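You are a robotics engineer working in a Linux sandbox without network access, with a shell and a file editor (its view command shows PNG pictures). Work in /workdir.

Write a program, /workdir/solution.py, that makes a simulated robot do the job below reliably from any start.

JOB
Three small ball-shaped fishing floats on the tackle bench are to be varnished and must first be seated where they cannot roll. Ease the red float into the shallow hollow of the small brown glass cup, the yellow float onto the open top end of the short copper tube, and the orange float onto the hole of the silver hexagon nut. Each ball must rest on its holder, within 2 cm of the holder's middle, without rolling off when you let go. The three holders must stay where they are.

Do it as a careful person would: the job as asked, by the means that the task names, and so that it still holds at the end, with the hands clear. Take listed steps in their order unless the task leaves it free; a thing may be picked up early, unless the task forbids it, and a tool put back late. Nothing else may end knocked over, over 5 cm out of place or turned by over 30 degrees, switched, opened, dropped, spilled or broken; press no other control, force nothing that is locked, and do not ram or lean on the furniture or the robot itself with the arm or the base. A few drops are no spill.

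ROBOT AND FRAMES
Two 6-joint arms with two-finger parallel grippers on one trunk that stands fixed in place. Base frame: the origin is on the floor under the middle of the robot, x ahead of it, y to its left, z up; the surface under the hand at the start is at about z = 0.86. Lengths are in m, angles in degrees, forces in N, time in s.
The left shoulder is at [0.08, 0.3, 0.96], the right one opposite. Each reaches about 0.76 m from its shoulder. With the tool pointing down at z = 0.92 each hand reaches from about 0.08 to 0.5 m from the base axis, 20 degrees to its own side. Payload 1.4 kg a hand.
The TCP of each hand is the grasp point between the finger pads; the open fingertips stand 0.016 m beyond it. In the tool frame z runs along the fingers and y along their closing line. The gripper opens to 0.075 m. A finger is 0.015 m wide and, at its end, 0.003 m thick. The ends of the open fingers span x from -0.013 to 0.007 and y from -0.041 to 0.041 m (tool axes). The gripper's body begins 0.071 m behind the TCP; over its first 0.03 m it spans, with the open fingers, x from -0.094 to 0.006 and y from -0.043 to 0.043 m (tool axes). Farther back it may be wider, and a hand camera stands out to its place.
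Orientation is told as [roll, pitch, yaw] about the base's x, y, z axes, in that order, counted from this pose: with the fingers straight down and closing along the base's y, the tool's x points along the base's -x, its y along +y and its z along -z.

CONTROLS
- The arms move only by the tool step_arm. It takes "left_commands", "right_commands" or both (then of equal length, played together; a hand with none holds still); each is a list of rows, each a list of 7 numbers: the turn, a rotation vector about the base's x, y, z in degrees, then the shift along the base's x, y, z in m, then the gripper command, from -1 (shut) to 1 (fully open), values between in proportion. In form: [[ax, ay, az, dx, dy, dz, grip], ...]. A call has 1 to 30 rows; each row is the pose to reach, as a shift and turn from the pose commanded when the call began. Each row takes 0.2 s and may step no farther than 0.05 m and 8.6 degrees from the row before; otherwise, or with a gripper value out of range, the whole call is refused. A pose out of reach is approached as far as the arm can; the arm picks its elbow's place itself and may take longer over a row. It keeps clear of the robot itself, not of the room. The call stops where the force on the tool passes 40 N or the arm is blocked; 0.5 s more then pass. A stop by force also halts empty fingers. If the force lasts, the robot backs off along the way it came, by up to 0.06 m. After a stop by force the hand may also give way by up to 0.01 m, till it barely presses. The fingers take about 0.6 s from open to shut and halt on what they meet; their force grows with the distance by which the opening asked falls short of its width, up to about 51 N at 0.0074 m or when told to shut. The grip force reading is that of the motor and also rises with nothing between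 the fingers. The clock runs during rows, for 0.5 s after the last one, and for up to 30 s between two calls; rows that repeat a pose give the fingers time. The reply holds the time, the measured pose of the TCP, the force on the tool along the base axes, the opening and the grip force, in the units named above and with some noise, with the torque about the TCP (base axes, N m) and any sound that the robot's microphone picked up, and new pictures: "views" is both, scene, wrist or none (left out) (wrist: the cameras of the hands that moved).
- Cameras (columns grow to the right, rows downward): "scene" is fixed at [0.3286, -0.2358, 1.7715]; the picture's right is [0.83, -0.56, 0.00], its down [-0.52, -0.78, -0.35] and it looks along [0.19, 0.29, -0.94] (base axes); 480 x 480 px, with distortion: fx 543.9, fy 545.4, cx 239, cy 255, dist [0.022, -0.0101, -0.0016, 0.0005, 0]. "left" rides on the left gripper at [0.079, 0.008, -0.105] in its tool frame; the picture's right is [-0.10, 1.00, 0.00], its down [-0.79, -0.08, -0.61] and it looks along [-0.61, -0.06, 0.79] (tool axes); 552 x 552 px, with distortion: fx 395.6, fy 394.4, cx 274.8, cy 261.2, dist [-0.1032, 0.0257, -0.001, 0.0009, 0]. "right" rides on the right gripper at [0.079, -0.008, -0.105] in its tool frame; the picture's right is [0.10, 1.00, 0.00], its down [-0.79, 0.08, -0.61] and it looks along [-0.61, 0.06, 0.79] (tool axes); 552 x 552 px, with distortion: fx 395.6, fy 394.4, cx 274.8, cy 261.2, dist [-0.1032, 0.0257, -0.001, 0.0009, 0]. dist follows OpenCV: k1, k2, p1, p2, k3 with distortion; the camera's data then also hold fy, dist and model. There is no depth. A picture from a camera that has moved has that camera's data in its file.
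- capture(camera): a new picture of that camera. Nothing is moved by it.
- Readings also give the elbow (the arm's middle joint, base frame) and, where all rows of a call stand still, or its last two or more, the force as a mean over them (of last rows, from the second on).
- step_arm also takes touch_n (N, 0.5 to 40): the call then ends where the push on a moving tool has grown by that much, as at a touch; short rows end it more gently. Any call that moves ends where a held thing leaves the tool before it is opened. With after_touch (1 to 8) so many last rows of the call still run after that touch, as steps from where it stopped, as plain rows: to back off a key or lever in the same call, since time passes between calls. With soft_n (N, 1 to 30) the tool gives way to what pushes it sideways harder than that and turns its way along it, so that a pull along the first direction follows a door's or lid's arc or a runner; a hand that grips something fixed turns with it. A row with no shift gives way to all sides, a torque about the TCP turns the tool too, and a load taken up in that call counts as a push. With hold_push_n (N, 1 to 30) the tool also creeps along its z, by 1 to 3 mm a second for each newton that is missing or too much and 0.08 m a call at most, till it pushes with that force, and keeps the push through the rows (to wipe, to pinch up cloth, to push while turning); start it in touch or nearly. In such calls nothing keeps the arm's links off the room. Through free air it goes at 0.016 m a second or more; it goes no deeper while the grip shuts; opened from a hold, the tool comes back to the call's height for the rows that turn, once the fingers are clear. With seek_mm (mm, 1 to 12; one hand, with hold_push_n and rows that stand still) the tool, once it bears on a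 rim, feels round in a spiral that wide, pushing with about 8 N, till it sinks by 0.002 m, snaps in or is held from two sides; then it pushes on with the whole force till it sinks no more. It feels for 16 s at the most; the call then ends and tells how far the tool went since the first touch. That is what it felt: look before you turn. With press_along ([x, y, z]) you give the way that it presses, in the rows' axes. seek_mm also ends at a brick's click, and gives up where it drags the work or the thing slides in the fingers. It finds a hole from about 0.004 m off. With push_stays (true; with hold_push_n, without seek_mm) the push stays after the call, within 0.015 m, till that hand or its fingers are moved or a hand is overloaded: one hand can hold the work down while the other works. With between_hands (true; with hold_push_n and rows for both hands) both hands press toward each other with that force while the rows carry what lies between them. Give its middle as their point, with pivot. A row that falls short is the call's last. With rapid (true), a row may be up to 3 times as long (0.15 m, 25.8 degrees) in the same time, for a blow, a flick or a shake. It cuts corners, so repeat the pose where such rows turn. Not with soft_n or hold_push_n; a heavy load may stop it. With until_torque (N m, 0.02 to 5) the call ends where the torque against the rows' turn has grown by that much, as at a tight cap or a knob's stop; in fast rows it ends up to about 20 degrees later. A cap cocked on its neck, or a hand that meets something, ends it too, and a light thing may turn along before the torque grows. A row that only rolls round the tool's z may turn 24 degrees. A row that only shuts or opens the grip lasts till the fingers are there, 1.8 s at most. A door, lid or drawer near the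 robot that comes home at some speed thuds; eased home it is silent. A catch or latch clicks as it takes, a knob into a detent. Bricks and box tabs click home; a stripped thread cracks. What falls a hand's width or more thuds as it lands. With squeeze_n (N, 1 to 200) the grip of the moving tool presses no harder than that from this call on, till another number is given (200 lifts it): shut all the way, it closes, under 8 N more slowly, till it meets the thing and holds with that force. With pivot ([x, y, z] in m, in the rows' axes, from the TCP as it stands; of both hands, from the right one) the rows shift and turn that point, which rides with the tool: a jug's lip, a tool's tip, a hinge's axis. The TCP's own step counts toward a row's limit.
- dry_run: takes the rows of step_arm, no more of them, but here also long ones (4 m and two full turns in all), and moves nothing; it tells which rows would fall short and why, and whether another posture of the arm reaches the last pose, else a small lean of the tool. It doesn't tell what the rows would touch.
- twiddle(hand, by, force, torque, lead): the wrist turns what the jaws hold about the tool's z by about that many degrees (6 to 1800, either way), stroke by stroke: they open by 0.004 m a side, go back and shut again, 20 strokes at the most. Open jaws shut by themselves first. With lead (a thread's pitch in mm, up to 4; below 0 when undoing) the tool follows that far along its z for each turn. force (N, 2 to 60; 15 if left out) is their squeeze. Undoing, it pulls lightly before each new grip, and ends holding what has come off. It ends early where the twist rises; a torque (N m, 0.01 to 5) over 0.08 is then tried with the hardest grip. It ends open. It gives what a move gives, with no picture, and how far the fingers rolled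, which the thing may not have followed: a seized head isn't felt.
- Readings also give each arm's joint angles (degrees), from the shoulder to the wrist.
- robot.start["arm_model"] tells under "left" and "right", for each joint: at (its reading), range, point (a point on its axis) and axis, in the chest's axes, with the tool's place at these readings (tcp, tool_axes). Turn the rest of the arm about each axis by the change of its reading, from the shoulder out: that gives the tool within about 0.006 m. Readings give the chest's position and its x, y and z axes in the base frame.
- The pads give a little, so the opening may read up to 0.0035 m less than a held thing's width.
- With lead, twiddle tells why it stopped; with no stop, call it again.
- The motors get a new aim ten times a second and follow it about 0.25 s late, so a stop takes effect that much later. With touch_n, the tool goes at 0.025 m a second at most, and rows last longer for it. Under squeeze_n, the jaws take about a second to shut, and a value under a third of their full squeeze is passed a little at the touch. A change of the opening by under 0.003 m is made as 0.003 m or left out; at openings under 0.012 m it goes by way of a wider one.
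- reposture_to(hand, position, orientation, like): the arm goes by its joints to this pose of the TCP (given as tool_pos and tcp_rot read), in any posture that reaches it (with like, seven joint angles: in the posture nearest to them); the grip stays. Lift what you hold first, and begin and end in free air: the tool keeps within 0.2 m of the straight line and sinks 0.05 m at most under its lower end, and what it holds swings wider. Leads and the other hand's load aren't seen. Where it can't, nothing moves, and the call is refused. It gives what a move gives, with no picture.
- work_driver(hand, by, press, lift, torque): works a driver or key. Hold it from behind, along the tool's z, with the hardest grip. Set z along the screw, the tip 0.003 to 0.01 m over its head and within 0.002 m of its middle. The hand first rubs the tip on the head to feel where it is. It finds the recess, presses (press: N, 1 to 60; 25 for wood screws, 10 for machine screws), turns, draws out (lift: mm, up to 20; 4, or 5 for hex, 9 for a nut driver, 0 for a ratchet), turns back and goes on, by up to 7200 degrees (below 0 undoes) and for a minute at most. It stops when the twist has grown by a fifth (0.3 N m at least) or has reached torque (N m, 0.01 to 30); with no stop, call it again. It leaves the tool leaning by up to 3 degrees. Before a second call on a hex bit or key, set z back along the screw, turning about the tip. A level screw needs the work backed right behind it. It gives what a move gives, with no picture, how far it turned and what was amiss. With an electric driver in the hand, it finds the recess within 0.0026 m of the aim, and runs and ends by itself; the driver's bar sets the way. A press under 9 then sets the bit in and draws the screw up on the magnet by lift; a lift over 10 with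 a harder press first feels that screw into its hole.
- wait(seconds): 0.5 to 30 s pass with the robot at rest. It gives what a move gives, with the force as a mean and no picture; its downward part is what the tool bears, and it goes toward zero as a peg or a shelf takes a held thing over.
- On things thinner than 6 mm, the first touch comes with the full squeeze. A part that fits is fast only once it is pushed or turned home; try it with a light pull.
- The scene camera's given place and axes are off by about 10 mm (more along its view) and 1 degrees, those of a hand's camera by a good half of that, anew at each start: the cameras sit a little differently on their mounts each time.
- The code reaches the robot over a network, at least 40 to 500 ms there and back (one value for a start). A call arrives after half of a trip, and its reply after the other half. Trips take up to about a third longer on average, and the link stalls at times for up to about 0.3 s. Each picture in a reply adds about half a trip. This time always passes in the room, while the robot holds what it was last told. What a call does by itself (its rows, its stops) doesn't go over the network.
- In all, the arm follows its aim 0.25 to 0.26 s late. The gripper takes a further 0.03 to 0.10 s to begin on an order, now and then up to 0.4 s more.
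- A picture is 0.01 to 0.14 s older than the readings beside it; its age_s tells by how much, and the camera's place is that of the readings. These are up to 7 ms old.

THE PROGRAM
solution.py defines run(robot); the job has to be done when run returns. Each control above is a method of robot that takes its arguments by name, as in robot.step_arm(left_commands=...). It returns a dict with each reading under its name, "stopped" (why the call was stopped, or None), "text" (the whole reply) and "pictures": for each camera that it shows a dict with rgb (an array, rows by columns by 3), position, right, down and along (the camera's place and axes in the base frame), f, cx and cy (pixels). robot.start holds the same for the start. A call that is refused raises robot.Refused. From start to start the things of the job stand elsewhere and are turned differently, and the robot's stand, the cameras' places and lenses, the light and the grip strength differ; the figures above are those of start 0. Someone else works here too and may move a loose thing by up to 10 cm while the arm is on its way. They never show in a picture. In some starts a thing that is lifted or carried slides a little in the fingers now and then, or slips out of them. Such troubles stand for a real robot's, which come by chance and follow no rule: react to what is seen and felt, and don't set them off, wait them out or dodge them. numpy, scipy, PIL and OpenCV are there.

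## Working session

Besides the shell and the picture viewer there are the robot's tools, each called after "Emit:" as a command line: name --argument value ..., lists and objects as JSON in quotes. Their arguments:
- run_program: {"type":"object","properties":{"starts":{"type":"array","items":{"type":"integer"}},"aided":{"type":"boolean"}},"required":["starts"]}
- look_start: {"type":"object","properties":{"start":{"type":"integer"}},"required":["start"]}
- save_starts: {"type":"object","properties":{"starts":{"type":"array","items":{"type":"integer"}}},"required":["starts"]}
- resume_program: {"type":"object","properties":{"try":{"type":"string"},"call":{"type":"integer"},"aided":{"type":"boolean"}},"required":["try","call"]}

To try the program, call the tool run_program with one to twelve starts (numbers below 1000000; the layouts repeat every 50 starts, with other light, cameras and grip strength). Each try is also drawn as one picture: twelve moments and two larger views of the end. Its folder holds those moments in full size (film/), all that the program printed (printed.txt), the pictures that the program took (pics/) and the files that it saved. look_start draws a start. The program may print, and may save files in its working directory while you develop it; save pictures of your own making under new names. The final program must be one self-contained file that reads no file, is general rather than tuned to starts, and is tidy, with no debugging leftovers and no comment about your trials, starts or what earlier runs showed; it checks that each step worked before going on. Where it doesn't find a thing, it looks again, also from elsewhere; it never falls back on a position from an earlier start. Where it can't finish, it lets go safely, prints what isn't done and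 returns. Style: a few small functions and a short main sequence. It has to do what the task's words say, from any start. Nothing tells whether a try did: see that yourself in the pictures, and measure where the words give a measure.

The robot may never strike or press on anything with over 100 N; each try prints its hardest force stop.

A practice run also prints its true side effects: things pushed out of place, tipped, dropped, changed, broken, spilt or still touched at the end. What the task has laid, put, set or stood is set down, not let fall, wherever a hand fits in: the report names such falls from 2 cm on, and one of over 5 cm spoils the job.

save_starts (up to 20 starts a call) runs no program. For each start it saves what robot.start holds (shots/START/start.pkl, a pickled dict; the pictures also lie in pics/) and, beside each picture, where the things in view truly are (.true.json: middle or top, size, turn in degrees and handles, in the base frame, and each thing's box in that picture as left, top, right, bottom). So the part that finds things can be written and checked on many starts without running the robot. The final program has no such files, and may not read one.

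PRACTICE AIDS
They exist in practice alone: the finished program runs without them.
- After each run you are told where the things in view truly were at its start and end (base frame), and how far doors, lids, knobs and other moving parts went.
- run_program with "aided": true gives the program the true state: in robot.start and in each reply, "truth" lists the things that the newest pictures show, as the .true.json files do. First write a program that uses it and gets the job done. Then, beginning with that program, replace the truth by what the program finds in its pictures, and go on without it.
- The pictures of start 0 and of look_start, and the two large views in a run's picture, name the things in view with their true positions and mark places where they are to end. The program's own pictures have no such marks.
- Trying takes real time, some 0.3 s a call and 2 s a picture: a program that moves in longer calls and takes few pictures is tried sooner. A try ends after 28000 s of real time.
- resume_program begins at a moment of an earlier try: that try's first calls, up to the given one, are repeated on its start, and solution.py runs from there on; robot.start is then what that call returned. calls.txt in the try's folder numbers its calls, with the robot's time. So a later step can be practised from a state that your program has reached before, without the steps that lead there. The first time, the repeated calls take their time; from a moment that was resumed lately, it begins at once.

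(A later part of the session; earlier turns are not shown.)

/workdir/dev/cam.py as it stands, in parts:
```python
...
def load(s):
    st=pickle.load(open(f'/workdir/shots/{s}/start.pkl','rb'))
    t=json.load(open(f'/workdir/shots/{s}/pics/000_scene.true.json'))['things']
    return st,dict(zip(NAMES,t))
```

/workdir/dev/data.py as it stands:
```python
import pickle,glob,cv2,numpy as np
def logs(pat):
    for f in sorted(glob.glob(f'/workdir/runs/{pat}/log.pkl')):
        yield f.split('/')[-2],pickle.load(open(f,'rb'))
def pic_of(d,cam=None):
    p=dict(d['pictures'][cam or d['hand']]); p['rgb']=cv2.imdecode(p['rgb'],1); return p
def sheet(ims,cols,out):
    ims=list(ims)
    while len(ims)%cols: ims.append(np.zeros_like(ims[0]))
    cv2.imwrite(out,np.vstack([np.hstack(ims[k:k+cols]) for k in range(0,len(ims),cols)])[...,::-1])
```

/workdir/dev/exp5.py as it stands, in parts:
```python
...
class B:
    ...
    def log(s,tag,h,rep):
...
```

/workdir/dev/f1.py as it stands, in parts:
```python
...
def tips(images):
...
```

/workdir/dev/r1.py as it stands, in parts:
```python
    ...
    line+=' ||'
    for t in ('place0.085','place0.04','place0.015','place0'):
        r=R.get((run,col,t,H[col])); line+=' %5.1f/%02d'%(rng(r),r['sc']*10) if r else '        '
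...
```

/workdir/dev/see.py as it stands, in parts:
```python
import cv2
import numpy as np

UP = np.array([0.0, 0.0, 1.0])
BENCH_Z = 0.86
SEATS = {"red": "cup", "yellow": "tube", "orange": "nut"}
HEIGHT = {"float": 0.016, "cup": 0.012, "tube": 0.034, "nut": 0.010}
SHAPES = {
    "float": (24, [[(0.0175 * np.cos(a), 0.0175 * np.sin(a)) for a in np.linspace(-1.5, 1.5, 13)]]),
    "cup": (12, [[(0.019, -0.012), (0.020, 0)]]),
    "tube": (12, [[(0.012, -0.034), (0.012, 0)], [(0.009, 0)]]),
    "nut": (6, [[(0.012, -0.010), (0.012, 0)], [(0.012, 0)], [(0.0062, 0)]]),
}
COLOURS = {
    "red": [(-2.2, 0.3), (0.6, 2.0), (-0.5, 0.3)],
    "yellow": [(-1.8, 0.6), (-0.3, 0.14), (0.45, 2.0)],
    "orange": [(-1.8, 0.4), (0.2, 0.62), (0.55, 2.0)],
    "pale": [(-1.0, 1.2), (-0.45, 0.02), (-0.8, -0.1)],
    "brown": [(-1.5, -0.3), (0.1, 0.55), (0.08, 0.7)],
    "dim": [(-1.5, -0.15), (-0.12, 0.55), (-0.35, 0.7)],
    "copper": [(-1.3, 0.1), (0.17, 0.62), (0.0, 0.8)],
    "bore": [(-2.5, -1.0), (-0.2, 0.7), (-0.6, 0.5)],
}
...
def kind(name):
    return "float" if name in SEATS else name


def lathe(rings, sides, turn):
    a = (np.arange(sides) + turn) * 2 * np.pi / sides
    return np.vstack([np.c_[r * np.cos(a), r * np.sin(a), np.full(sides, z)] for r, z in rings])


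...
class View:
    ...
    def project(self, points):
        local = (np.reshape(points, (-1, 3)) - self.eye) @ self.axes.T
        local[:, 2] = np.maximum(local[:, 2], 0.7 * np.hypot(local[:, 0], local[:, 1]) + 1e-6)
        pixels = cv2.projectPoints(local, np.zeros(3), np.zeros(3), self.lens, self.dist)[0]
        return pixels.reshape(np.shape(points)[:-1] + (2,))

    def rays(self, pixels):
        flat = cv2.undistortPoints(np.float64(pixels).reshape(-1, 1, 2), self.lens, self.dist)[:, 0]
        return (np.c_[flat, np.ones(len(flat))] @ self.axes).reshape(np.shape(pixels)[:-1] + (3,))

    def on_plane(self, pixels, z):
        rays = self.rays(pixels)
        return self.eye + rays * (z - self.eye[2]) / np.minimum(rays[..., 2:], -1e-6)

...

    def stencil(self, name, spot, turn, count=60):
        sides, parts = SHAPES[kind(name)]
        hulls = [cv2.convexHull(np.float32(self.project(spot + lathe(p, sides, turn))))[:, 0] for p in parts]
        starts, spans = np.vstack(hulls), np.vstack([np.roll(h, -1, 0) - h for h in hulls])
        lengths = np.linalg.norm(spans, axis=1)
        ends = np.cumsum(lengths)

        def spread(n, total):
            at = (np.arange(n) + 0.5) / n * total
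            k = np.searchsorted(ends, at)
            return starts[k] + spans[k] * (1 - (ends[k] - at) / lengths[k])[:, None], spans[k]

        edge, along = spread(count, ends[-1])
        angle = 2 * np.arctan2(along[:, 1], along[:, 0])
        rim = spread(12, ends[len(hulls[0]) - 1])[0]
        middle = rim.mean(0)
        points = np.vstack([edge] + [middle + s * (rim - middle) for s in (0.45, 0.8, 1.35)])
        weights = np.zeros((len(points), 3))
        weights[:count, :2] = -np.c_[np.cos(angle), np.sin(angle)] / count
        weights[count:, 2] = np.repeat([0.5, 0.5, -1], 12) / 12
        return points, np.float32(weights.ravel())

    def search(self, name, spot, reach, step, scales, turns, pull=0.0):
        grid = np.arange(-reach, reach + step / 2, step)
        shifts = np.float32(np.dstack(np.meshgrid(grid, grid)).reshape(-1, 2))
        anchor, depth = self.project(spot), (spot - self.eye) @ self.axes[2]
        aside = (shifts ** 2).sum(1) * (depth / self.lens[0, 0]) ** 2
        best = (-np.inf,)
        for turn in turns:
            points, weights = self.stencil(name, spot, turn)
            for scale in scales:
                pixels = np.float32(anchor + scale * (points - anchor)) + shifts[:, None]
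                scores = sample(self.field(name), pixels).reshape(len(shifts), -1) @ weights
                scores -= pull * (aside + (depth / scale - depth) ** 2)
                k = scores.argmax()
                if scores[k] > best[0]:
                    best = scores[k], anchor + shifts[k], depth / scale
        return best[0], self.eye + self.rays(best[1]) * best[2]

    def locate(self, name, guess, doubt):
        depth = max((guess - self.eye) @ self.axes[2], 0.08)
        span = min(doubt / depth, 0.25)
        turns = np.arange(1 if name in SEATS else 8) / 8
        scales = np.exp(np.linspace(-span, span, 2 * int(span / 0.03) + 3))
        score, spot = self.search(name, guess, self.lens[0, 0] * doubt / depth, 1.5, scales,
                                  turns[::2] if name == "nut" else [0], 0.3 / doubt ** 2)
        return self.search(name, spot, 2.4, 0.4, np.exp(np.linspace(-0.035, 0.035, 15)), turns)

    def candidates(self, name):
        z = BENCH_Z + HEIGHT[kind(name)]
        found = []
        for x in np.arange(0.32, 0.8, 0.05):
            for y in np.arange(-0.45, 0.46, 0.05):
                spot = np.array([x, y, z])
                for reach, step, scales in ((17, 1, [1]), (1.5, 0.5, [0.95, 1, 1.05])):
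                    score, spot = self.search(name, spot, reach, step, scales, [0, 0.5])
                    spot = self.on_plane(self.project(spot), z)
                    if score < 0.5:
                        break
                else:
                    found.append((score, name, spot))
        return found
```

View /workdir/dev/m0.png

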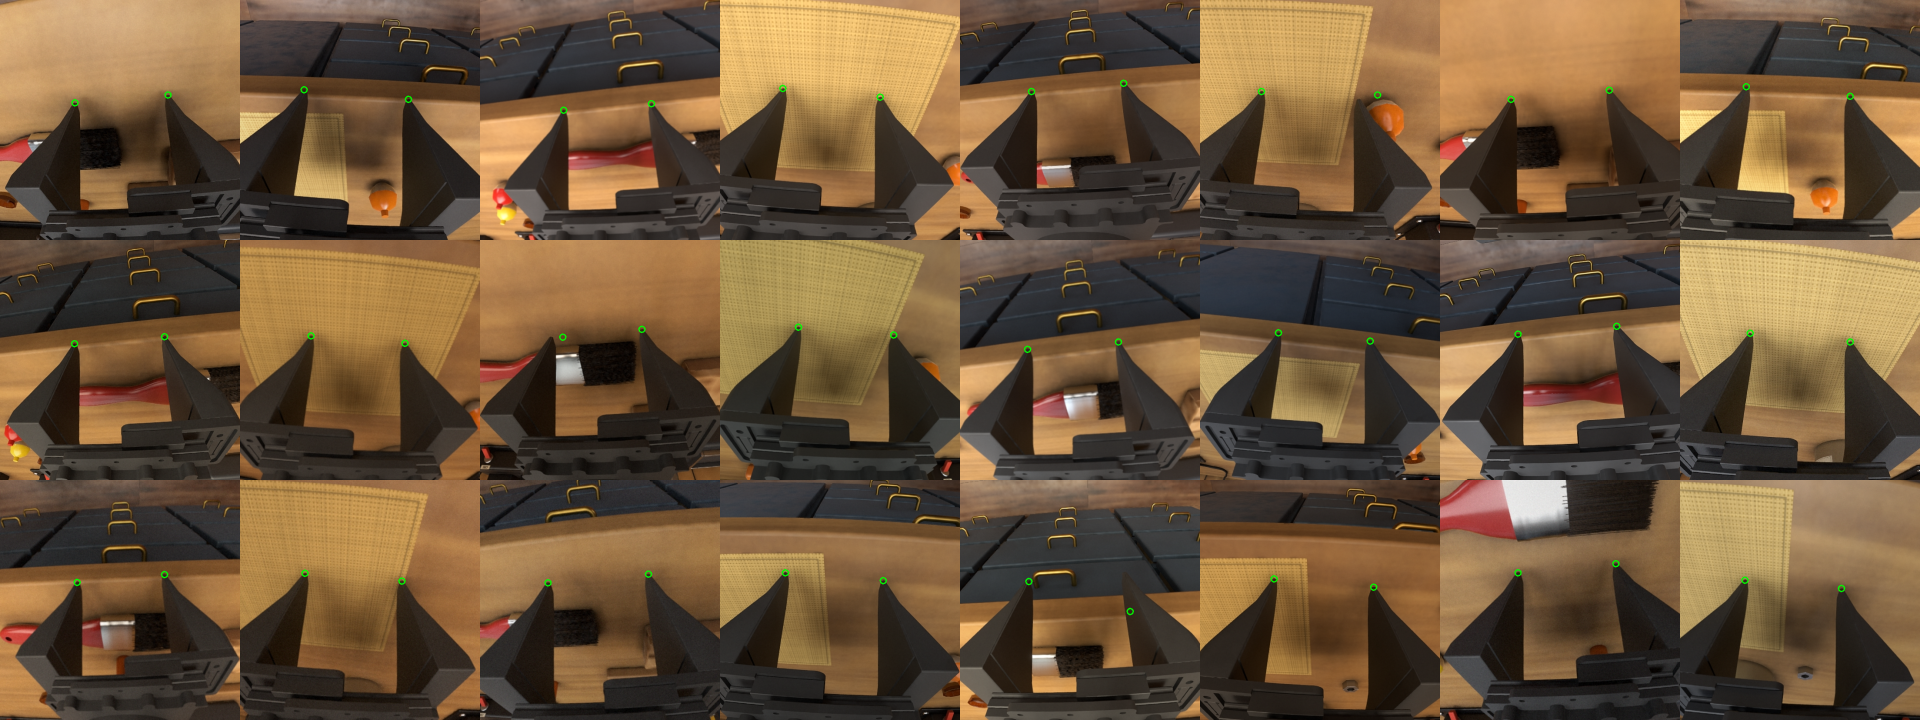

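```bash
cd /workdir/dev && cat > e4.py <<'EOF'
from see import *
import data,pickle,sys
from f1 import tips
from multiprocessing import Pool
from scipy.spatial.transform import Rotation as Rot
def pose(d,h): return np.array(d[h+'_tool_pos']),Rot.from_euler('xyz',d[h+'_tcp_rot'],degrees=True).as_matrix()@np.diag([-1,1,-1])
TIP=np.array([.0075,.0395,.016])
def mount(d,h,px):
    v=View(data.pic_of(d,h)); p,R=pose(d,h); a,b=v.rays(px)@R
    w=np.linalg.lstsq(np.c_[-a,b],[0,2*TIP[1],0],rcond=None)[0]
    if (b-a)[1]<0: w=-w
    # equal depth along the tool's x-z part
    k=2*TIP[1]/abs(b[1]/np.hypot(b[0],b[2])-a[1]/np.hypot(a[0],a[2]))
    mid=k*(a/np.hypot(a[0],a[2])+b/np.hypot(b[0],b[2]))/2
    return TIP*[1,0,1]-mid-(v.eye-p)@R
def one(name):
    L=next(data.logs(name))[1]; D=dict(L); M={}; res=[]; rng=np.random.default_rng(0)
    for h in('left','right'):
        ds=[d for t,d in L if t in('start','raise') and h in d['pictures']]
        M[h]=mount(ds[0],h,tips([data.pic_of(d,h)['rgb'] for d in ds])[0])
    def view(d):
        v=View(data.pic_of(d)); p,R=pose(d,d['hand']); v.eye=v.eye+R@M[d['hand']]; return v,p,R
    for col,hol in SEATS.items():
        if name=='006_start12' and col=='yellow': continue
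        off=np.r_[rng.normal(0,.012,2),0]; doubt=.055
        for t in ('pick0.085','pick0.04','pick0.015','pick0'):
            d=D[col+' '+t]; v,p,R=view(d); c=np.array(d['T'][col]['centre'])
            sc,spot=v.locate(col,c+off,doubt); off=spot-c; doubt=.02; held=(spot-p)@R
            res.append(dict(run=name,col=col,tag=t,what='float',sc=sc,spot=spot,true=c,cam=v.eye,p=p,R=R))
        if name=='006_start4' and col=='yellow': continue
        off=np.r_[rng.normal(0,.006,2),0]; doubt=.04; held[1]=0
        for t in ('lift','place0.085','place0.04','place0.015','place0','open','back'):
            d=D[col+' '+t]; v,p,R=view(d); c=np.array(d['T'][col]['centre'])
            sc,spot=v.locate(col,p+R@held if t!='back' else last,.015 if t!='back' else .025); held=(spot-p)@R; last=spot
            res.append(dict(run=name,col=col,tag=t,what='float',sc=sc,spot=spot,true=c,cam=v.eye,p=p,R=R))
            if t=='lift': continue
            c=np.r_[d['T'][hol]['centre'][:2],d['T'][hol]['foot_top_z'][1]]
            sc,spot=v.locate(hol,c+off,doubt if t!='back' else .025); off=spot-c; doubt=.015
            res.append(dict(run=name,col=col,tag=t,what=hol,sc=sc,spot=spot,true=c,cam=v.eye,p=p,R=R))
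    return res,M
if __name__=='__main__':
    import glob; cv2.setNumThreads(1)
    out=Pool(2).map(one,sorted(f.split('/')[-2] for f in glob.glob('/workdir/runs/00[567]_*/log.pkl')))
    pickle.dump([r for o in out for r in o[0]],open('res4.pkl','wb'))
    M=np.array([m for o in out for m in o[1].values()])*1000; print('mount mean',M.mean(0).round(1),'sd',M.std(0).round(1))
EOF
cat > r4.py <<'EOF'
import pickle,numpy as np
res=pickle.load(open('res4.pkl','rb'))
R={(r['run'],r['col'],r['tag'],r['what']):r for r in res}
H={'red':'cup','yellow':'tube','orange':'nut'}
def rng(r): return (np.linalg.norm(r['spot']-r['cam'])-np.linalg.norm(r['true']-r['cam']))*1000
for col in H:
  for run in sorted({r['run'] for r in res}):
    line=run[9:].ljust(3)+col[0]
    for t in ('pick0.085','pick0.04','pick0.015','lift','place0.04','place0.015','place0','back'):
        r=R.get((run,col,t,'float')); line+=' %3.0f/%02d'%(rng(r),r['sc']*10) if r else '       '
        if t=='pick0.015': line+=' |'
    line+=' ||'
    for t in ('place0.085','place0.04','place0.015','place0','back'):
        r=R.get((run,col,t,H[col])); line+=' %3.0f/%02d'%(rng(r),r['sc']*10) if r else '       '
    for t in ('place0.015','back'):
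        a,b=R.get((run,col,t,'float')),R.get((run,col,t,H[col]))
        if a:
            e=(a['spot']-b['spot']-a['true']+b['true'])*1000; o=a['R'][:,2]*[1,1,0]; o/=np.linalg.norm(o)
            line+=' [%2.0f %2.0f %2.0f]'%(e@o,np.cross(o,e)[2],e[2])
    print(line)
EOF
python e4.py && python r4.py
```

```text
mount mean [ 2.4  1.1 -0.8] sd [5.9 3.6 6.7]
13 r  11/17   5/19   5/20 |   6/16   5/16   5/17   5/17   6/23 ||  -2/29  -0/24   4/22   6/19  16/12 [ 2 -1 -0] [-7  2  6]
16 r   6/19   5/18   4/18 |   2/19   1/17   3/18   3/17   5/11 ||  -1/26   3/22   6/19  -3/17  -3/03 [-3 -1  1] [-3  5 -24]
8  r   3/20   2/19   3/18 |   1/15   3/16  10/16   1/17   3/20 ||  -6/23  -5/24  -4/21  -6/17  -9/15 [12 -0 -7] [ 9 -0 -7]
1  r   5/19   6/19   4/17 |   3/16   3/15   3/12   3/14   3/22 ||   2/27   2/25   3/21   4/17  -3/15 [ 1  1 -1] [ 5  0 -5]
11 r   7/18   4/16   4/16 |   4/15   3/14   2/12   4/15   4/22 ||  -4/30  -4/26  -4/22   1/14  -6/14 [ 5 -1 -3] [ 7 -1 -6]
12 r   5/20   3/18   4/18 |   4/14   2/14   2/15   3/15   3/24 ||  -6/33  -6/30  -5/22  -4/16  -8/18 [ 5  0 -4] [ 8 -1 -7]
17 r   4/18   7/17   5/17 |   5/15   6/15   5/17   7/16   4/23 ||   0/28   3/25   4/22   7/17  14/08 [ 1  0 -1] [-8 -2  5]
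18 r   9/22   8/20   7/18 |   6/19   5/21   3/21   3/21  11/12 ||   5/27   8/25   6/23   3/18  24/04 [-1 -1  1] [-21 -1 -11]
19 r  38/21  37/21  37/20 |  36/15  36/15  37/17  38/16  35/23 ||  29/30  30/28  29/21  29/18  23/18 [ 7 -1 -4] [ 8 -1 -8]
3  r   4/20   2/18   3/17 |  -1/17   3/17   6/17   4/17   6/23 ||   2/30   2/27   1/21   3/18  -4/07 [ 5 -0 -2] [ 9  0 -7]
4  r   6/16   4/15   7/14 |   4/14   3/15   2/14   3/15  -3/22 ||  -5/24  -5/19  -5/16 -12/10  -9/11 [ 5 -0 -3] [ 4 -1 -5]
9  r   4/19   2/16   3/20 |  -1/15   2/18   1/17  -1/16   2/20 ||  -1/23  -1/19   2/13   3/13  20/06 [-0 -1  0] [-25 -3 -6]
50 r   7/19   5/18   6/17 |   7/10  18/13  19/14  20/14   3/22 ||  -5/27  -4/25  -3/18  -2/16  -7/14 [19 -2 -11] [ 7 -0 -6]
52 r   4/23  13/12   0/21 |   7/15   2/14   4/14  10/14   2/24 ||  -6/28  -5/21  -6/17  -7/13  -9/15 [10  1 -4] [ 8 -0 -8]
55 r   3/21   2/23   4/21 |   2/22  -0/21  -1/19  -1/19   8/23 || -10/31  -9/26  -8/21  -4/14  -9/17 [ 4 -1 -4] [12 -1 -11]
57 r   4/21   4/20   3/19 |   5/17   8/16   8/16  12/17   4/26 ||  -3/32  -3/26  -3/23  -3/20  -7/17 [10 -0 -5] [ 8 -1 -7]
13 y   8/19   6/19   5/19 |   4/15   3/18   5/17   5/17   5/21 ||   4/21   3/20   3/19   5/19   9/02 [ 2 -2  0] [-5  1 -1]
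16 y   8/19   9/18   7/18 |   7/15   5/18   5/19   4/18  14/09 ||  18/21   4/22   4/22   1/21  13/00 [ 3 -2  1] [-2 12 -9]
8  y   3/21   3/20   3/19 |   2/15   2/16   4/17   2/17   1/23 ||   1/29   1/29   3/22   0/22  12/20 [ 1  1 -1] [-7  1  8]
1  y   5/18  13/16   8/16 |   3/12   4/14   4/14   2/15   6/21 ||   4/26   4/26   3/26   7/22  16/20 [ 1 -1 -0] [-7  0  8]
11 y   5/18   4/17   3/16 |   6/13   3/13   2/12   3/15   4/21 ||   3/27   3/28   2/25   0/20  25/19 [ 1  0  0] [-15 -1 15]
12 y                      |                                    ||                                   
17 y   6/17   5/16   5/17 |   2/11   2/13  11/11  11/13  -2/23 ||   7/23   6/23   8/22  18/22  17/14 [-0  1 -2] [-19  3  8]
18 y   2/21   2/21   2/19 |   1/17   5/19   4/20   3/21   5/22 ||   2/23   2/23   6/18   6/18  18/16 [ 0  2  2] [-7  3 10]
19 y  35/19  35/19  37/18 |  36/15  35/16  34/17  34/19  34/23 ||  33/28  34/28  34/24  39/21  47/18 [ 1 -0 -0] [-8  0 11]
3  y   4/17   4/16   3/16 |   1/14  -0/16   1/16   1/18   1/22 ||   3/26   2/25   2/24   2/21  11/10 [-1  1 -0] [-10  1  4]
4  y  -0/18  -1/15   8/12 |                                    ||                                   
9  y   3/19   4/18   3/18 |   3/16   2/15   1/16   0/16   2/22 ||   4/28   3/27   3/23   9/22  22/20 [-2  1  0] [-15  1 15]
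50 y  14/22   5/22   1/23 |   2/19   4/19   4/17   2/19  12/25 ||   5/25   3/25   3/25   8/21   4/17 [ 1 -1  0] [ 7 -1 -6]
52 y   6/22   3/22   3/19 |   3/19   7/20   6/21   6/21  10/23 ||   2/27   4/24   3/22   4/22  -5/06 [ 6  0  0] [ 3 -1 -20]
55 y   3/21   3/21   4/18 |   4/17   1/16  -1/16  -1/18   1/23 ||   2/28   0/27   0/24   3/21  10/20 [-2 -1  0] [-7 -1  6]
57 y   3/21   2/21   1/19 |   0/16  -1/18   0/18   2/20   2/25 ||   3/30   2/31   2/27   2/24  13/19 [-1  0 -0] [-7  0  8]
13 o   6/20   5/19   6/17 |   7/13   5/14   8/12   6/12   4/20 ||   4/24   1/24   3/17  -2/12   4/12 [ 4  2 -1] [ 3  0  3]
16 o   6/19   4/17   4/19 |   5/12  16/13  15/12  14/13   2/20 ||   0/21   1/21   1/15   1/13  -8/11 [13  1 -7] [ 8 -1 -7]
8  o   0/20   2/20   1/21 |  -1/14   2/16   2/15   3/17   3/20 ||   1/24   1/23   1/15  -7/12  17/10 [ 1 -0 -1] [-6 -1 14]
1  o   4/20   2/20   2/20 |   4/12   4/15   3/13   1/15   0/20 ||  -3/23  -3/22  -0/14   5/12  11/10 [ 1 -0 -2] [-8 -3  8]
11 o   6/19   5/16   5/16 |   4/12   7/11   5/10   5/13   9/20 ||  11/20  10/16   8/12   2/08  10/05 [ 1 -1  1] [-13 -7 -16]
12 o   6/16   3/18   0/17 |  -0/13   1/13   1/14   6/12   2/16 ||  -4/19  -3/16   3/12   2/08  -9/10 [-4 -1 -1] [ 9 -2 -5]
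17 o   6/17   8/12   4/18 |   6/11   3/12   4/11   5/12   6/19 ||   3/22   5/16   4/18  -1/07   7/07 [ 1  1  0] [ 3  1  4]
18 o   8/19   6/18   7/18 |   4/18   5/20   7/16   5/15   6/14 ||   8/23   6/22   8/18   4/15  -6/04 [ 0  0  1] [-4  6 -28]
19 o  11/18  21/11  35/16 |  37/09  43/10  45/11  46/10  35/19 ||  35/22  37/21  33/20  27/10  37/08 [12 -3 -3] [ 2  2  6]
3  o   7/17   6/16   5/16 |   3/17   3/16   4/17   6/15   6/18 ||   6/22   5/21   3/19   7/12  24/04 [ 2 -0 -0] [-14 -2 11]
4  o   5/17   4/16   3/15 |  11/09   4/09   4/10   2/10  -0/19 ||  -2/21  -1/20  -1/14  -8/11   4/09 [ 4  1 -2] [-0  2  7]
9  o   4/19   3/17   3/16 |   7/09   2/12   2/14   1/13   3/21 ||   2/23   1/21  -1/11  -2/11  23/08 [ 2 -0 -2] [-10 -3 18]
50 o   5/21   2/20   2/20 |   1/14   2/16   2/15   1/16   1/21 ||  -0/23  -4/22   1/14   1/13   3/15 [-0  1 -0] [-2  0  2]
52 o   2/17   1/17  -1/16 |  -1/16  -2/14  -1/15  -2/15   3/20 ||   2/22  -0/18   1/14  10/09   5/10 [-2 -1  1] [-6 -1 -5]
55 o   1/22  -1/21  -0/19 |  -0/14   1/13   2/13   1/15  -1/22 ||   2/23   5/18   0/14  -5/10  -5/10 [ 2 -1 -0] [-7 -5 -17]
57 o   5/18   6/17   6/17 |   7/15  10/14  13/14  12/15   5/19 ||  -1/21  -1/21  -0/15   1/11  19/13 [12  1 -4] [-11  0 10]
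```

```bash
cd /workdir/dev && python - <<'EOF'
s=open('see.py').read()
a=s.index('SHAPES = {'); b=s.index('COLOURS = {')
s=s[:a]+'''SHAPES = {
    "ball": (24, [[(17.5 * np.cos(a), 17.5 * np.sin(a)) for a in np.linspace(-1.5, 1.5, 13)]]),
    "float": (24, [[(7.5, -17), (15.3, -10), (18, 0), (15.1, 10.8), (4.3, 18.5)], [(18, 0)], [(4.3, 18.5), (4.3, 25.5)]]),
    "cup": (12, [[(19.7, -12), (20.7, 0)]]),
    "tube": (12, [[(12, -34), (12, 0)], [(9, 0)]]),
    "nut": (6, [[(12, -10), (12, 0)], [(12, 0)], [(6.2, 0)]]),
}
POSES = {
    "ball": [(0, 0)],
    "float": [(0, 0), (180, 0)] + [(90, turn) for turn in range(0, 360, 15)],
    "cup": [(0, turn) for turn in range(0, 30, 5)],
    "tube": [(0, turn) for turn in range(0, 30, 5)],
    "nut": [(0, turn) for turn in range(0, 60, 6)],
}
'''+s[b:]
s=s.replace("import numpy as np\n","import numpy as np\nfrom scipy.spatial.transform import Rotation\n")
s=s.replace('''def lathe(rings, sides, turn):
    a = (np.arange(sides) + turn) * 2 * np.pi / sides
    return np.vstack([np.c_[r * np.cos(a), r * np.sin(a), np.full(sides, z)] for r, z in rings])
''','''def lathe(rings, sides, pose):
    a = np.arange(sides) * 2 * np.pi / sides
    points = np.vstack([np.c_[r * np.cos(a), r * np.sin(a), np.full(sides, z)] for r, z in rings])
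    return Rotation.from_euler("yz", pose, degrees=True).apply(points / 1000)
''')
s=s.replace('''def stencil(self, name, spot, turn, count=60):
        sides, parts = SHAPES[kind(name)]''','''def stencil(self, shape, spot, pose, count=72):
        sides, parts = SHAPES[shape]''').replace("lathe(p, sides, turn)","lathe(p, sides, pose)")
s=s.replace("def search(self, name, spot, reach, step, scales, turns, pull=0.0):","def search(self, name, shape, poses, spot, reach, step, scales, pull=0.0):")
s=s.replace("for turn in turns:\n            points, weights = self.stencil(name, spot, turn)","for pose in poses:\n            points, weights = self.stencil(shape, spot, pose)")
s=s.replace("anchor + shifts[k], depth / scale\n        return best[0], self.eye + self.rays(best[1]) * best[2]","anchor + shifts[k], depth / scale, pose\n        return best[0], self.eye + self.rays(best[1]) * best[2], best[3]")
a=s.index('    def locate('); 
s=s[:a]+'''    def locate(self, name, guess, doubt):
        depth = max((guess - self.eye) @ self.axes[2], 0.08)
        span = min(doubt / depth, 0.25)
        scales = np.exp(np.linspace(-span, span, 2 * int(span / 0.03) + 3))
        shape, rough = kind(name), "ball" if name in SEATS else name
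        _, spot, _ = self.search(name, rough, POSES[rough][::3], guess, self.lens[0, 0] * doubt / depth, 1.5, scales, 0.3 / doubt ** 2)
        _, spot, pose = self.search(name, shape, POSES[shape], spot, 5, 1, np.linspace(0.92, 1.12, 11))
        self.pose = pose
        return self.search(name, shape, [pose], spot, 1.5, 0.3, np.linspace(0.976, 1.024, 13))[:2]

    def candidates(self, name):
        z = BENCH_Z + HEIGHT[kind(name)]
        shape = "ball" if name in SEATS else name
        found = []
        for x in np.arange(0.32, 0.8, 0.05):
            for y in np.arange(-0.45, 0.46, 0.05):
                spot = np.array([x, y, z])
                for reach, step, scales in ((17, 1, [1]), (1.5, 0.5, [0.95, 1, 1.05])):
                    score, spot, _ = self.search(name, shape, POSES[shape][::5], spot, reach, step, scales)
                    spot = self.on_plane(self.project(spot), z)
                    if score < 0.5:
                        break
                else:
                    found.append((score, name, spot))
        return found
'''
open('see.py','w').write(s)
EOF
cat > opt.py <<'EOF'
import see,data,pickle,sys
from see import *
res=pickle.load(open('res4.pkl','rb'))
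def views(what,tags,n=24):
    out=[]
    for name,L in data.logs('00[567]_*'):
        D=dict(L)
        for r in res:
            if r['run']==name and r['what']==what and r['tag'] in tags and name!='006_start19':
                v=View(data.pic_of(D[r['col']+' '+r['tag']])); v.eye=r['cam']; nm=r['col'] if what=='float' else what
                sc,spot=v.locate(nm,r['spot'],.015); v.tones=None; v.edges=None; v.fields[nm][...,2]=0
                if what!='float' or v.pose==(0,0): out.append([v,nm,spot,v.pose,r['true']])
    return out
def total(V,what,refit=False):
    t=0
    for x in V:
        v,nm,spot,pose,_=x; sc,s2,_=v.search(nm,what,[pose],spot,1,.33,np.linspace(.985,1.015,5)); t+=sc
        if refit: x[2]=s2
    return t/len(V)
def tune(what,tags,p,build,fixed):
    V=views(what,tags); p=np.array(p,float)
    def f(p,refit=False): SHAPES[what]=build(*p); return total(V,what,refit)
    for step in (.6,.6,.3,.3,.15,.15):
        best=f(p,True)
        for i in range(len(p)):
            if i in fixed: continue
            for s in (step,-step):
                q=p.copy(); q[i]+=s; t=f(q)
                if t>best: best,p=t,q; break
    f(p,True); e=np.array([np.linalg.norm(x[2]-x[0].eye)-np.linalg.norm(x[4]-x[0].eye) for x in V])*1000
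    print(what,len(V),p.round(2),'score %.2f'%best,'range err %.1f +- %.1f'%(e.mean(),e.std()),'range',np.mean([np.linalg.norm(x[4]-x[0].eye) for x in V]).round(3))
tune('float',['pick0.04'],[18,7.5,17,15.3,10,15.1,10.8,4.3,18.5,25.5,0],lambda R,a,b,c,d,e,f,g,h,i,j:(24,[[(a,-b),(c,-d),(R,0),(e,f),(g,h)],[(R,j)],[(g,h),(g,i)]]),[0])
for n in (10,12,14): tune('cup',['place0.04'],[20.7,19.7,12],lambda a,b,c:(n,[[(b,-c),(a,0)]]),[0])
tune('tube',['place0.04'],[12,12,34,9],lambda a,b,c,d:(12,[[(b,-c),(a,0)],[(d,0)]]),[0])
tune('nut',['place0.04'],[12,10,6.2],lambda a,c,d:(6,[[(a,-c),(a,0)],[(a,0)],[(d,0)]]),[0])
EOF
time python opt.py
```

```text
float 32 [18.    8.25 16.55 15.15 10.   15.1  10.65  4.3  18.05 24.45  0.  ] score 1.16 range err 8.4 +- 1.9 range 0.178
cup 15 [20.7  18.65 12.3 ] score 1.60 range err -0.1 +- 4.7 range 0.179
cup 15 [20.7  19.25 11.7 ] score 1.65 range err 0.6 +- 3.6 range 0.179
cup 15 [20.7  18.95 11.85] score 1.67 range err 0.9 +- 3.9 range 0.179
tube 13 [12.   11.85 34.45  8.7 ] score 1.69 range err 3.3 +- 1.6 range 0.181
nut 15 [12.    9.85  5.75] score 1.47 range err -0.4 +- 3.5 range 0.177
real	0m22.011s
user	0m36.103s
sys	0m0.871s
```

```bash
cd /workdir/dev && python - <<'EOF'
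s=open('opt.py').read(); s=s[:s.index("tune('float'")]
s+='''
T=['place0.085','place0.04']
for n in (14,16,24):
    POSES['cup']=[(0,t) for t in np.arange(6)*60/n] if n<24 else [(0,0)]
    tune('cup',T,[20.7,19,12],lambda a,b,c:(n,[[(b,-c),(a,0)]]),[0])
    SHAPES['cup']=(n,[[(19,-12),(20.7,0)],[(16.5,0)]])
    tune('cup',T,[20.7,19,12,16.5],lambda a,b,c,d:(n,[[(b,-c),(a,0)],[(d,0)]]),[0])
SHAPES['cup']=(24,[[(19,-12),(20.7,0)],[(20.7,0)],[(16.5,0)]])
tune('cup',T,[20.7,19,12,16.5],lambda a,b,c,d:(n,[[(b,-c),(a,0)],[(a,0)],[(d,0)]]),[0])
POSES['tube']=[(0,0)]
tune('tube',T,[11.8,34,8.7],lambda a,c,d:(24,[[(a,-c),(a,0)],[(d,0)]]),[0])
SHAPES['nut']=(6,[[(12,-10),(12,0)],[(12,0)],[(5.8,0)]])
tune('nut',T,[12,10,5.8],lambda a,c,d:(6,[[(a,-c),(a,0)],[(a,0)],[(d,0)]]),[0])
SHAPES['nut']=(6,[[(12,-10),(12,0)],[(5.8,0)]])
tune('nut',T,[12,10,5.8],lambda a,c,d:(6,[[(a,-c),(a,0)],[(d,0)]]),[0])
'''
open('opt.py','w').write(s)
EOF
time python opt.py
```

```text
cup 30 [20.7  19.15 11.4 ] score 1.77 range err -0.2 +- 3.6 range 0.202
cup 30 [20.7  19.   11.85 16.8 ] score 1.35 range err 0.7 +- 3.4 range 0.202
cup 30 [20.7 19.  11.4] score 1.80 range err -0.3 +- 3.4 range 0.202
cup 30 [20.7  19.15 11.85 16.8 ] score 1.34 range err 1.8 +- 3.8 range 0.202
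cup 30 [20.7  19.15 11.4 ] score 1.83 range err 1.3 +- 3.5 range 0.202
cup 30 [20.7  19.   11.7  16.65] score 1.35 range err 1.4 +- 3.2 range 0.202
cup 30 [20.7  18.7  11.85 16.5 ] score 1.33 range err 1.6 +- 3.7 range 0.202
tube 26 [11.8 34.6  8.7] score 1.72 range err 5.4 +- 3.3 range 0.205
nut 30 [12.    9.85  5.8 ] score 1.54 range err 0.1 +- 3.8 range 0.201
nut 30 [12.    9.85  5.65] score 1.55 range err -0.0 +- 3.0 range 0.201
real	0m40.410s
user	1m9.469s
sys	0m1.347s
```

```bash
cd /workdir/dev && python - <<'EOF'
s=open('see.py').read()
a=s.index('SHAPES = {'); b=s.index('COLOURS = {')
s=s[:a]+'''SHAPES = {
    "ball": (24, [[(16.8 * np.cos(a), 16.8 * np.sin(a)) for a in np.linspace(-1.5, 1.5, 13)]]),
    "float": (24, [[(7.9, -16), (14.6, -9.6), (17.3, 0), (14.5, 10.2), (4.1, 17.3)], [(17.3, 0)], [(4.1, 17.3), (4.1, 23.5)]]),
    "cup": (24, [[(19.1, -11.5), (20.7, 0)]]),
    "tube": (24, [[(11.6, -34), (11.6, 0)], [(8.6, 0)]]),
    "nut": (6, [[(12.1, -10), (12.1, 0)], [(5.7, 0)]]),
}
POSES = {
    "ball": [(0, 0)],
    "float": [(0, 0), (180, 0)] + [(90, turn) for turn in range(0, 360, 15)],
    "cup": [(0, 0)],
    "tube": [(0, 0)],
    "nut": [(0, turn) for turn in range(0, 60, 6)],
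}
'''+s[b:]
open('see.py','w').write(s)
s=open('r4.py').read()
s=s.replace("for t in ('place0.085','place0.04','place0.015','place0','back'):","for t in ('place0.085','place0.04','place0.015','place0'):").replace("for t in ('place0.015','back'):","for t in ('place0.04','place0.015'):")
open('r4.py','w').write(s)
EOF
time python e4.py && python r4.py
```

```text
mount mean [ 2.4  1.1 -0.8] sd [5.9 3.6 6.7]
13 r   5/18   2/19   3/19 |   4/15   3/16   3/17   3/18   1/21 ||   2/30   2/26   3/24   9/20 [ 1 -2  1] [ 0 -2  1]
16 r   2/18   1/18   1/17 |  -0/18  -1/16  -1/17  -3/16   0/11 ||   3/27   4/22   5/20   8/16 [-3 -4  1] [-5 -1  0]
8  r  -1/19  -1/19  -1/18 |   1/14  -2/17  -1/16  -2/17  -1/20 ||  -2/23  -1/24  -1/21   0/17 [-1  2 -0] [-1  1 -1]
1  r   1/18   2/19   1/18 |  -1/16   3/15   1/13   1/14  -1/18 ||   6/28   5/26   5/22   4/18 [-0 -1  2] [-2 -0  2]
11 r   3/19   1/18   0/16 |   1/14   3/14   1/15   1/15   0/21 ||   0/30  -0/26  -0/24  -1/15 [ 2 -1 -2] [ 1 -1 -1]
12 r   1/21  -1/19  -1/19 |  -0/13   1/14   1/15   0/15  -2/22 ||  -2/30  -2/27  -2/21  -2/16 [ 2  0 -2] [ 2  0 -2]
17 r   1/19   2/19   2/17 |   2/14   3/14  12/18   5/17   1/23 ||   3/29   3/27   3/24   6/18 [ 0  2 -0] [ 8  1 -3]
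18 r   4/21   4/21   6/18 |   1/19   3/21   2/21   1/21   6/11 ||   8/29   7/27   8/25   3/20 [-1 -1  3] [-4  0  3]
19 r  34/21  33/22  34/20 |  34/14  33/17  33/17  32/18  31/22 ||  35/31  33/29  33/21  34/20 [ 1 -2  1] [ 0 -1  1]
3  r  -0/20  -0/18  -2/18 |  -4/16   1/18   3/18   2/18   2/23 ||   6/30   5/28   4/23   3/19 [-2 -1  1] [ 0 -1 -0]
4  r   1/17   1/17   2/14 |  -1/13   2/14  -2/12   3/14  -5/19 ||   0/24  -1/18  -2/16  12/11 [ 2 -0 -2] [-1 -0  0]
9  r   0/19  -0/18   0/19 |  -4/14  -2/16  -3/15  -3/15  -1/19 ||   2/24   1/19   6/15   5/14 [-2 -2  0] [-8 -0  3]
50 r   2/19   2/19   2/18 |  11/10  29/13  27/13  27/13  -2/20 ||   1/27   1/25   1/19   2/16 [25 -4 -14] [23 -3 -12]
52 r  -1/21  -4/13  -3/19 |  16/13   1/15  -1/17  -3/16   0/21 ||  -0/28  -1/21   0/17   1/14 [ 2  3 -2] [-0 -0  0]
55 r  -3/19  -1/19  -0/20 |  -2/20  -3/18  -3/17  -3/18  -4/22 ||  -5/28  -5/24   7/20   6/15 [-1 -0 -3] [-9  0  5]
57 r   2/22   0/22  -1/21 |   1/15   0/17   1/17  -0/19  -0/23 ||   3/32   2/26   1/23   1/20 [-1  1  0] [ 0  1 -0]
13 y   2/18   1/17   4/17 |   1/15   0/17   1/16   1/17  -1/18 ||   3/21   2/19   2/19   3/19 [-0 -2 -0] [-1 -2 -0]
16 y   4/18   5/17   4/17 |   4/15   4/16   3/18   1/18  13/09 ||  15/20   3/23   3/22   1/21 [ 4 -3  1] [ 2 -2  2]
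8  y  -1/19  -1/19  -1/19 |  -1/14  -2/16  -1/18  -1/17  -2/22 ||  -1/29  -0/29   2/21  -1/22 [-2  1 -0] [-2  1  1]
1  y   1/18   4/17   3/17 |  -2/12   3/15   3/15   3/16   1/21 ||   3/27   2/27   1/27   4/21 [ 2 -0  0] [ 2 -1 -1]
11 y   1/19   1/18  -1/17 |   2/13  -1/13  -2/13   3/16   0/20 ||   2/27   1/28   1/24  -1/20 [-2  0  0] [-3  0  1]
12 y                      |                                    ||                            
17 y   3/16   2/15   2/16 |  -1/11  -1/11  14/12  21/13  -8/20 ||   5/23   4/22   6/23  16/21 [-9  2 -1] [ 5  1 -4]
18 y  -4/18  -1/18  -0/17 |  -4/16   2/20   1/21   1/21   0/19 ||  -0/24   1/24   4/18   6/18 [ 3  2  1] [-1  2  2]
19 y  32/20  32/20  32/19 |  32/15  32/16  32/18  31/19  30/23 ||  31/29  31/29  31/25  38/20 [ 1 -1 -0] [ 1 -0 -0]
3  y  -1/16   0/16   1/16 |  -3/14  -3/15  -1/15  -1/17  -3/21 ||   1/26   0/24   0/24  -0/21 [-5  2 -1] [-2  2 -1]
4  y  -2/19  -2/16   6/11 |                                    ||                            
9  y   1/19   1/19  -1/18 |  -1/15  -1/15  -2/17  -2/16  -1/21 ||   1/28   1/28   1/24   1/22 [-4  1 -0] [-3  1  1]
50 y  -1/20  -2/21  -3/21 |  -2/17  -0/17  -1/16  -1/17  -1/22 ||   2/26   1/26   1/25   7/20 [-2 -2  0] [-2 -1  1]
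52 y   3/19   1/18   1/18 |   1/18   1/17   2/18   2/19  11/17 ||   0/27   2/25   2/22   3/21 [ 3  1  3] [ 3  0  1]
55 y   1/20   0/20   1/17 |  -0/15  -0/14  -4/16  -3/17  -2/21 ||   0/27  -2/27  -2/23   1/20 [-1 -1 -3] [-3 -1  0]
57 y  -2/18  -1/17  -3/16 |  -4/15  -4/17  -4/16  -3/19  -0/18 ||   1/31  -0/31  -0/27   0/24 [-3  1  0] [-3  0  0]
13 o   1/19   2/19   2/18 |   1/13   2/14   1/13   1/13  -0/20 ||   3/25   3/25   3/18  15/14 [-0  1  0] [-1  1  1]
16 o  -0/18   2/16   1/17 |   2/12  -0/15  -1/14  -1/15  -2/18 ||   3/22   2/22   1/16   2/13 [-1 -2  2] [-1 -1  1]
8  o  -2/18  -1/18  -2/19 |  -4/13  -1/15  -1/15   0/15   0/19 ||   1/24   2/22   1/15 -11/12 [-2 -1  1] [-1 -0  0]
1  o   1/19  -0/19  -1/19 |  -0/11   3/14  -1/14  -1/14  -3/19 ||  -2/24  -3/23   2/14  11/11 [ 3 -1 -5] [-4 -0  0]
11 o   2/17   5/17   3/16 |   0/13   7/13   8/12   7/14   2/19 ||   9/20   8/18   6/14   6/07 [ 4 -1  5] [ 4  0  1]
12 o  -1/16  -1/16  -2/15 |  -4/12  -2/13  -2/13   3/12  -3/15 ||  -3/22  -3/19   0/13  20/10 [-2 -1 -2] [-5 -1 -0]
17 o   2/18   2/13   1/19 |   1/11   1/14   1/13   1/14   1/20 ||   3/23   5/16   3/18  -3/06 [-3  2  3] [-1  2  1]
18 o   3/18   3/17   4/18 |   1/16   4/18   4/17   2/15   4/13 ||   8/24   7/22   6/19   3/16 [ 0 -1  1] [-1 -0  1]
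19 o   6/18  29/13  32/18 |  22/09  31/12  31/11  32/12  31/19 ||  34/22  36/20  33/19  31/10 [-3 -1  2] [-2 -1  0]
3  o   3/17   3/17   2/17 |   1/16   2/16   2/17   1/16   4/19 ||   7/23   5/22   5/19   4/12 [-1 -1  0] [-2 -0  1]
4  o   0/16   1/16  -1/15 |  18/10   4/10   3/09   8/10  -2/17 ||  -1/21   1/20   2/12 -19/11 [ 2  0 -3] [-2 -0 -6]
9  o   0/19  -0/18  -0/16 |  22/10  -1/12   0/14  -1/15  -1/19 ||   2/23   1/21  -0/10 -10/10 [-0 -2  1] [ 1 -0 -0]
50 o   1/19  -0/17  -0/17 |  -2/13  -1/14  -2/13  -3/13  -2/19 ||   0/24  -1/22   4/13 -10/12 [-2  1 -2] [-6  1  3]
52 o   2/15   4/15  -3/15 |  -5/15  -4/14  -3/14  -4/14  -1/16 ||   2/23   1/20  -0/16  16/09 [-5  0  2] [-3 -1  1]
55 o  -4/18  -3/18  -3/16 |  -4/14   4/14   3/15   1/12  -4/19 ||   2/23   2/18  -0/14   2/09 [ 2 -2 -1] [ 3 -1 -2]
57 o   2/19   2/18   1/18 |   4/13   7/13   9/14   9/14   0/19 ||   2/23  -0/22  -0/16   2/12 [ 7  1 -1] [ 8  1 -2]
real	2m48.438s
user	5m32.906s
sys	0m0.956s
```

```bash
cd /workdir/dev && cat > v5.py <<'EOF'
from see import *
import data,pickle
res=pickle.load(open('res4.pkl','rb')); R={(r['run'][9:],r['col'],r['tag'],r['what']):r for r in res}
ims=[]
for key in [('50','red','place0.04','float'),('17','yellow','place0.015','float'),('17','red','place0.015','float'),('9','orange','lift','float'),('4','orange','lift','float'),('57','orange','place0.015','float'),('52','red','lift','float'),('11','orange','place0.015','float'),('9','red','place0.015','cup'),('55','red','place0.015','cup'),('16','yellow','place0.085','tube'),('18','red','back','float')]:
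    r=R[key]; d=dict(next(data.logs(r['run']))[1])[key[1]+' '+key[2]]; p=data.pic_of(d); v=View(p); v.eye=r['cam']; c=v.project(r['spot'])
    z=2.; M=np.float32([[z,0,160-z*c[0]],[0,z,160-z*c[1]]])
    im=cv2.warpAffine((255*(p['rgb']/255)**.7).astype(np.uint8),M,(320,320),flags=cv2.INTER_CUBIC)
    for q in v.stencil(key[3],r['spot'],(0,0))[0][:72]: cv2.circle(im,tuple(np.round((q-c)*z+160).astype(int)),1,(0,255,0),-1)
    cv2.putText(im,' '.join(key[:3]),(4,14),0,.5,(255,255,255),1); ims.append(im)
data.sheet(ims,6,'m0.png')
EOF
python v5.py
```

```text
(no output)
```

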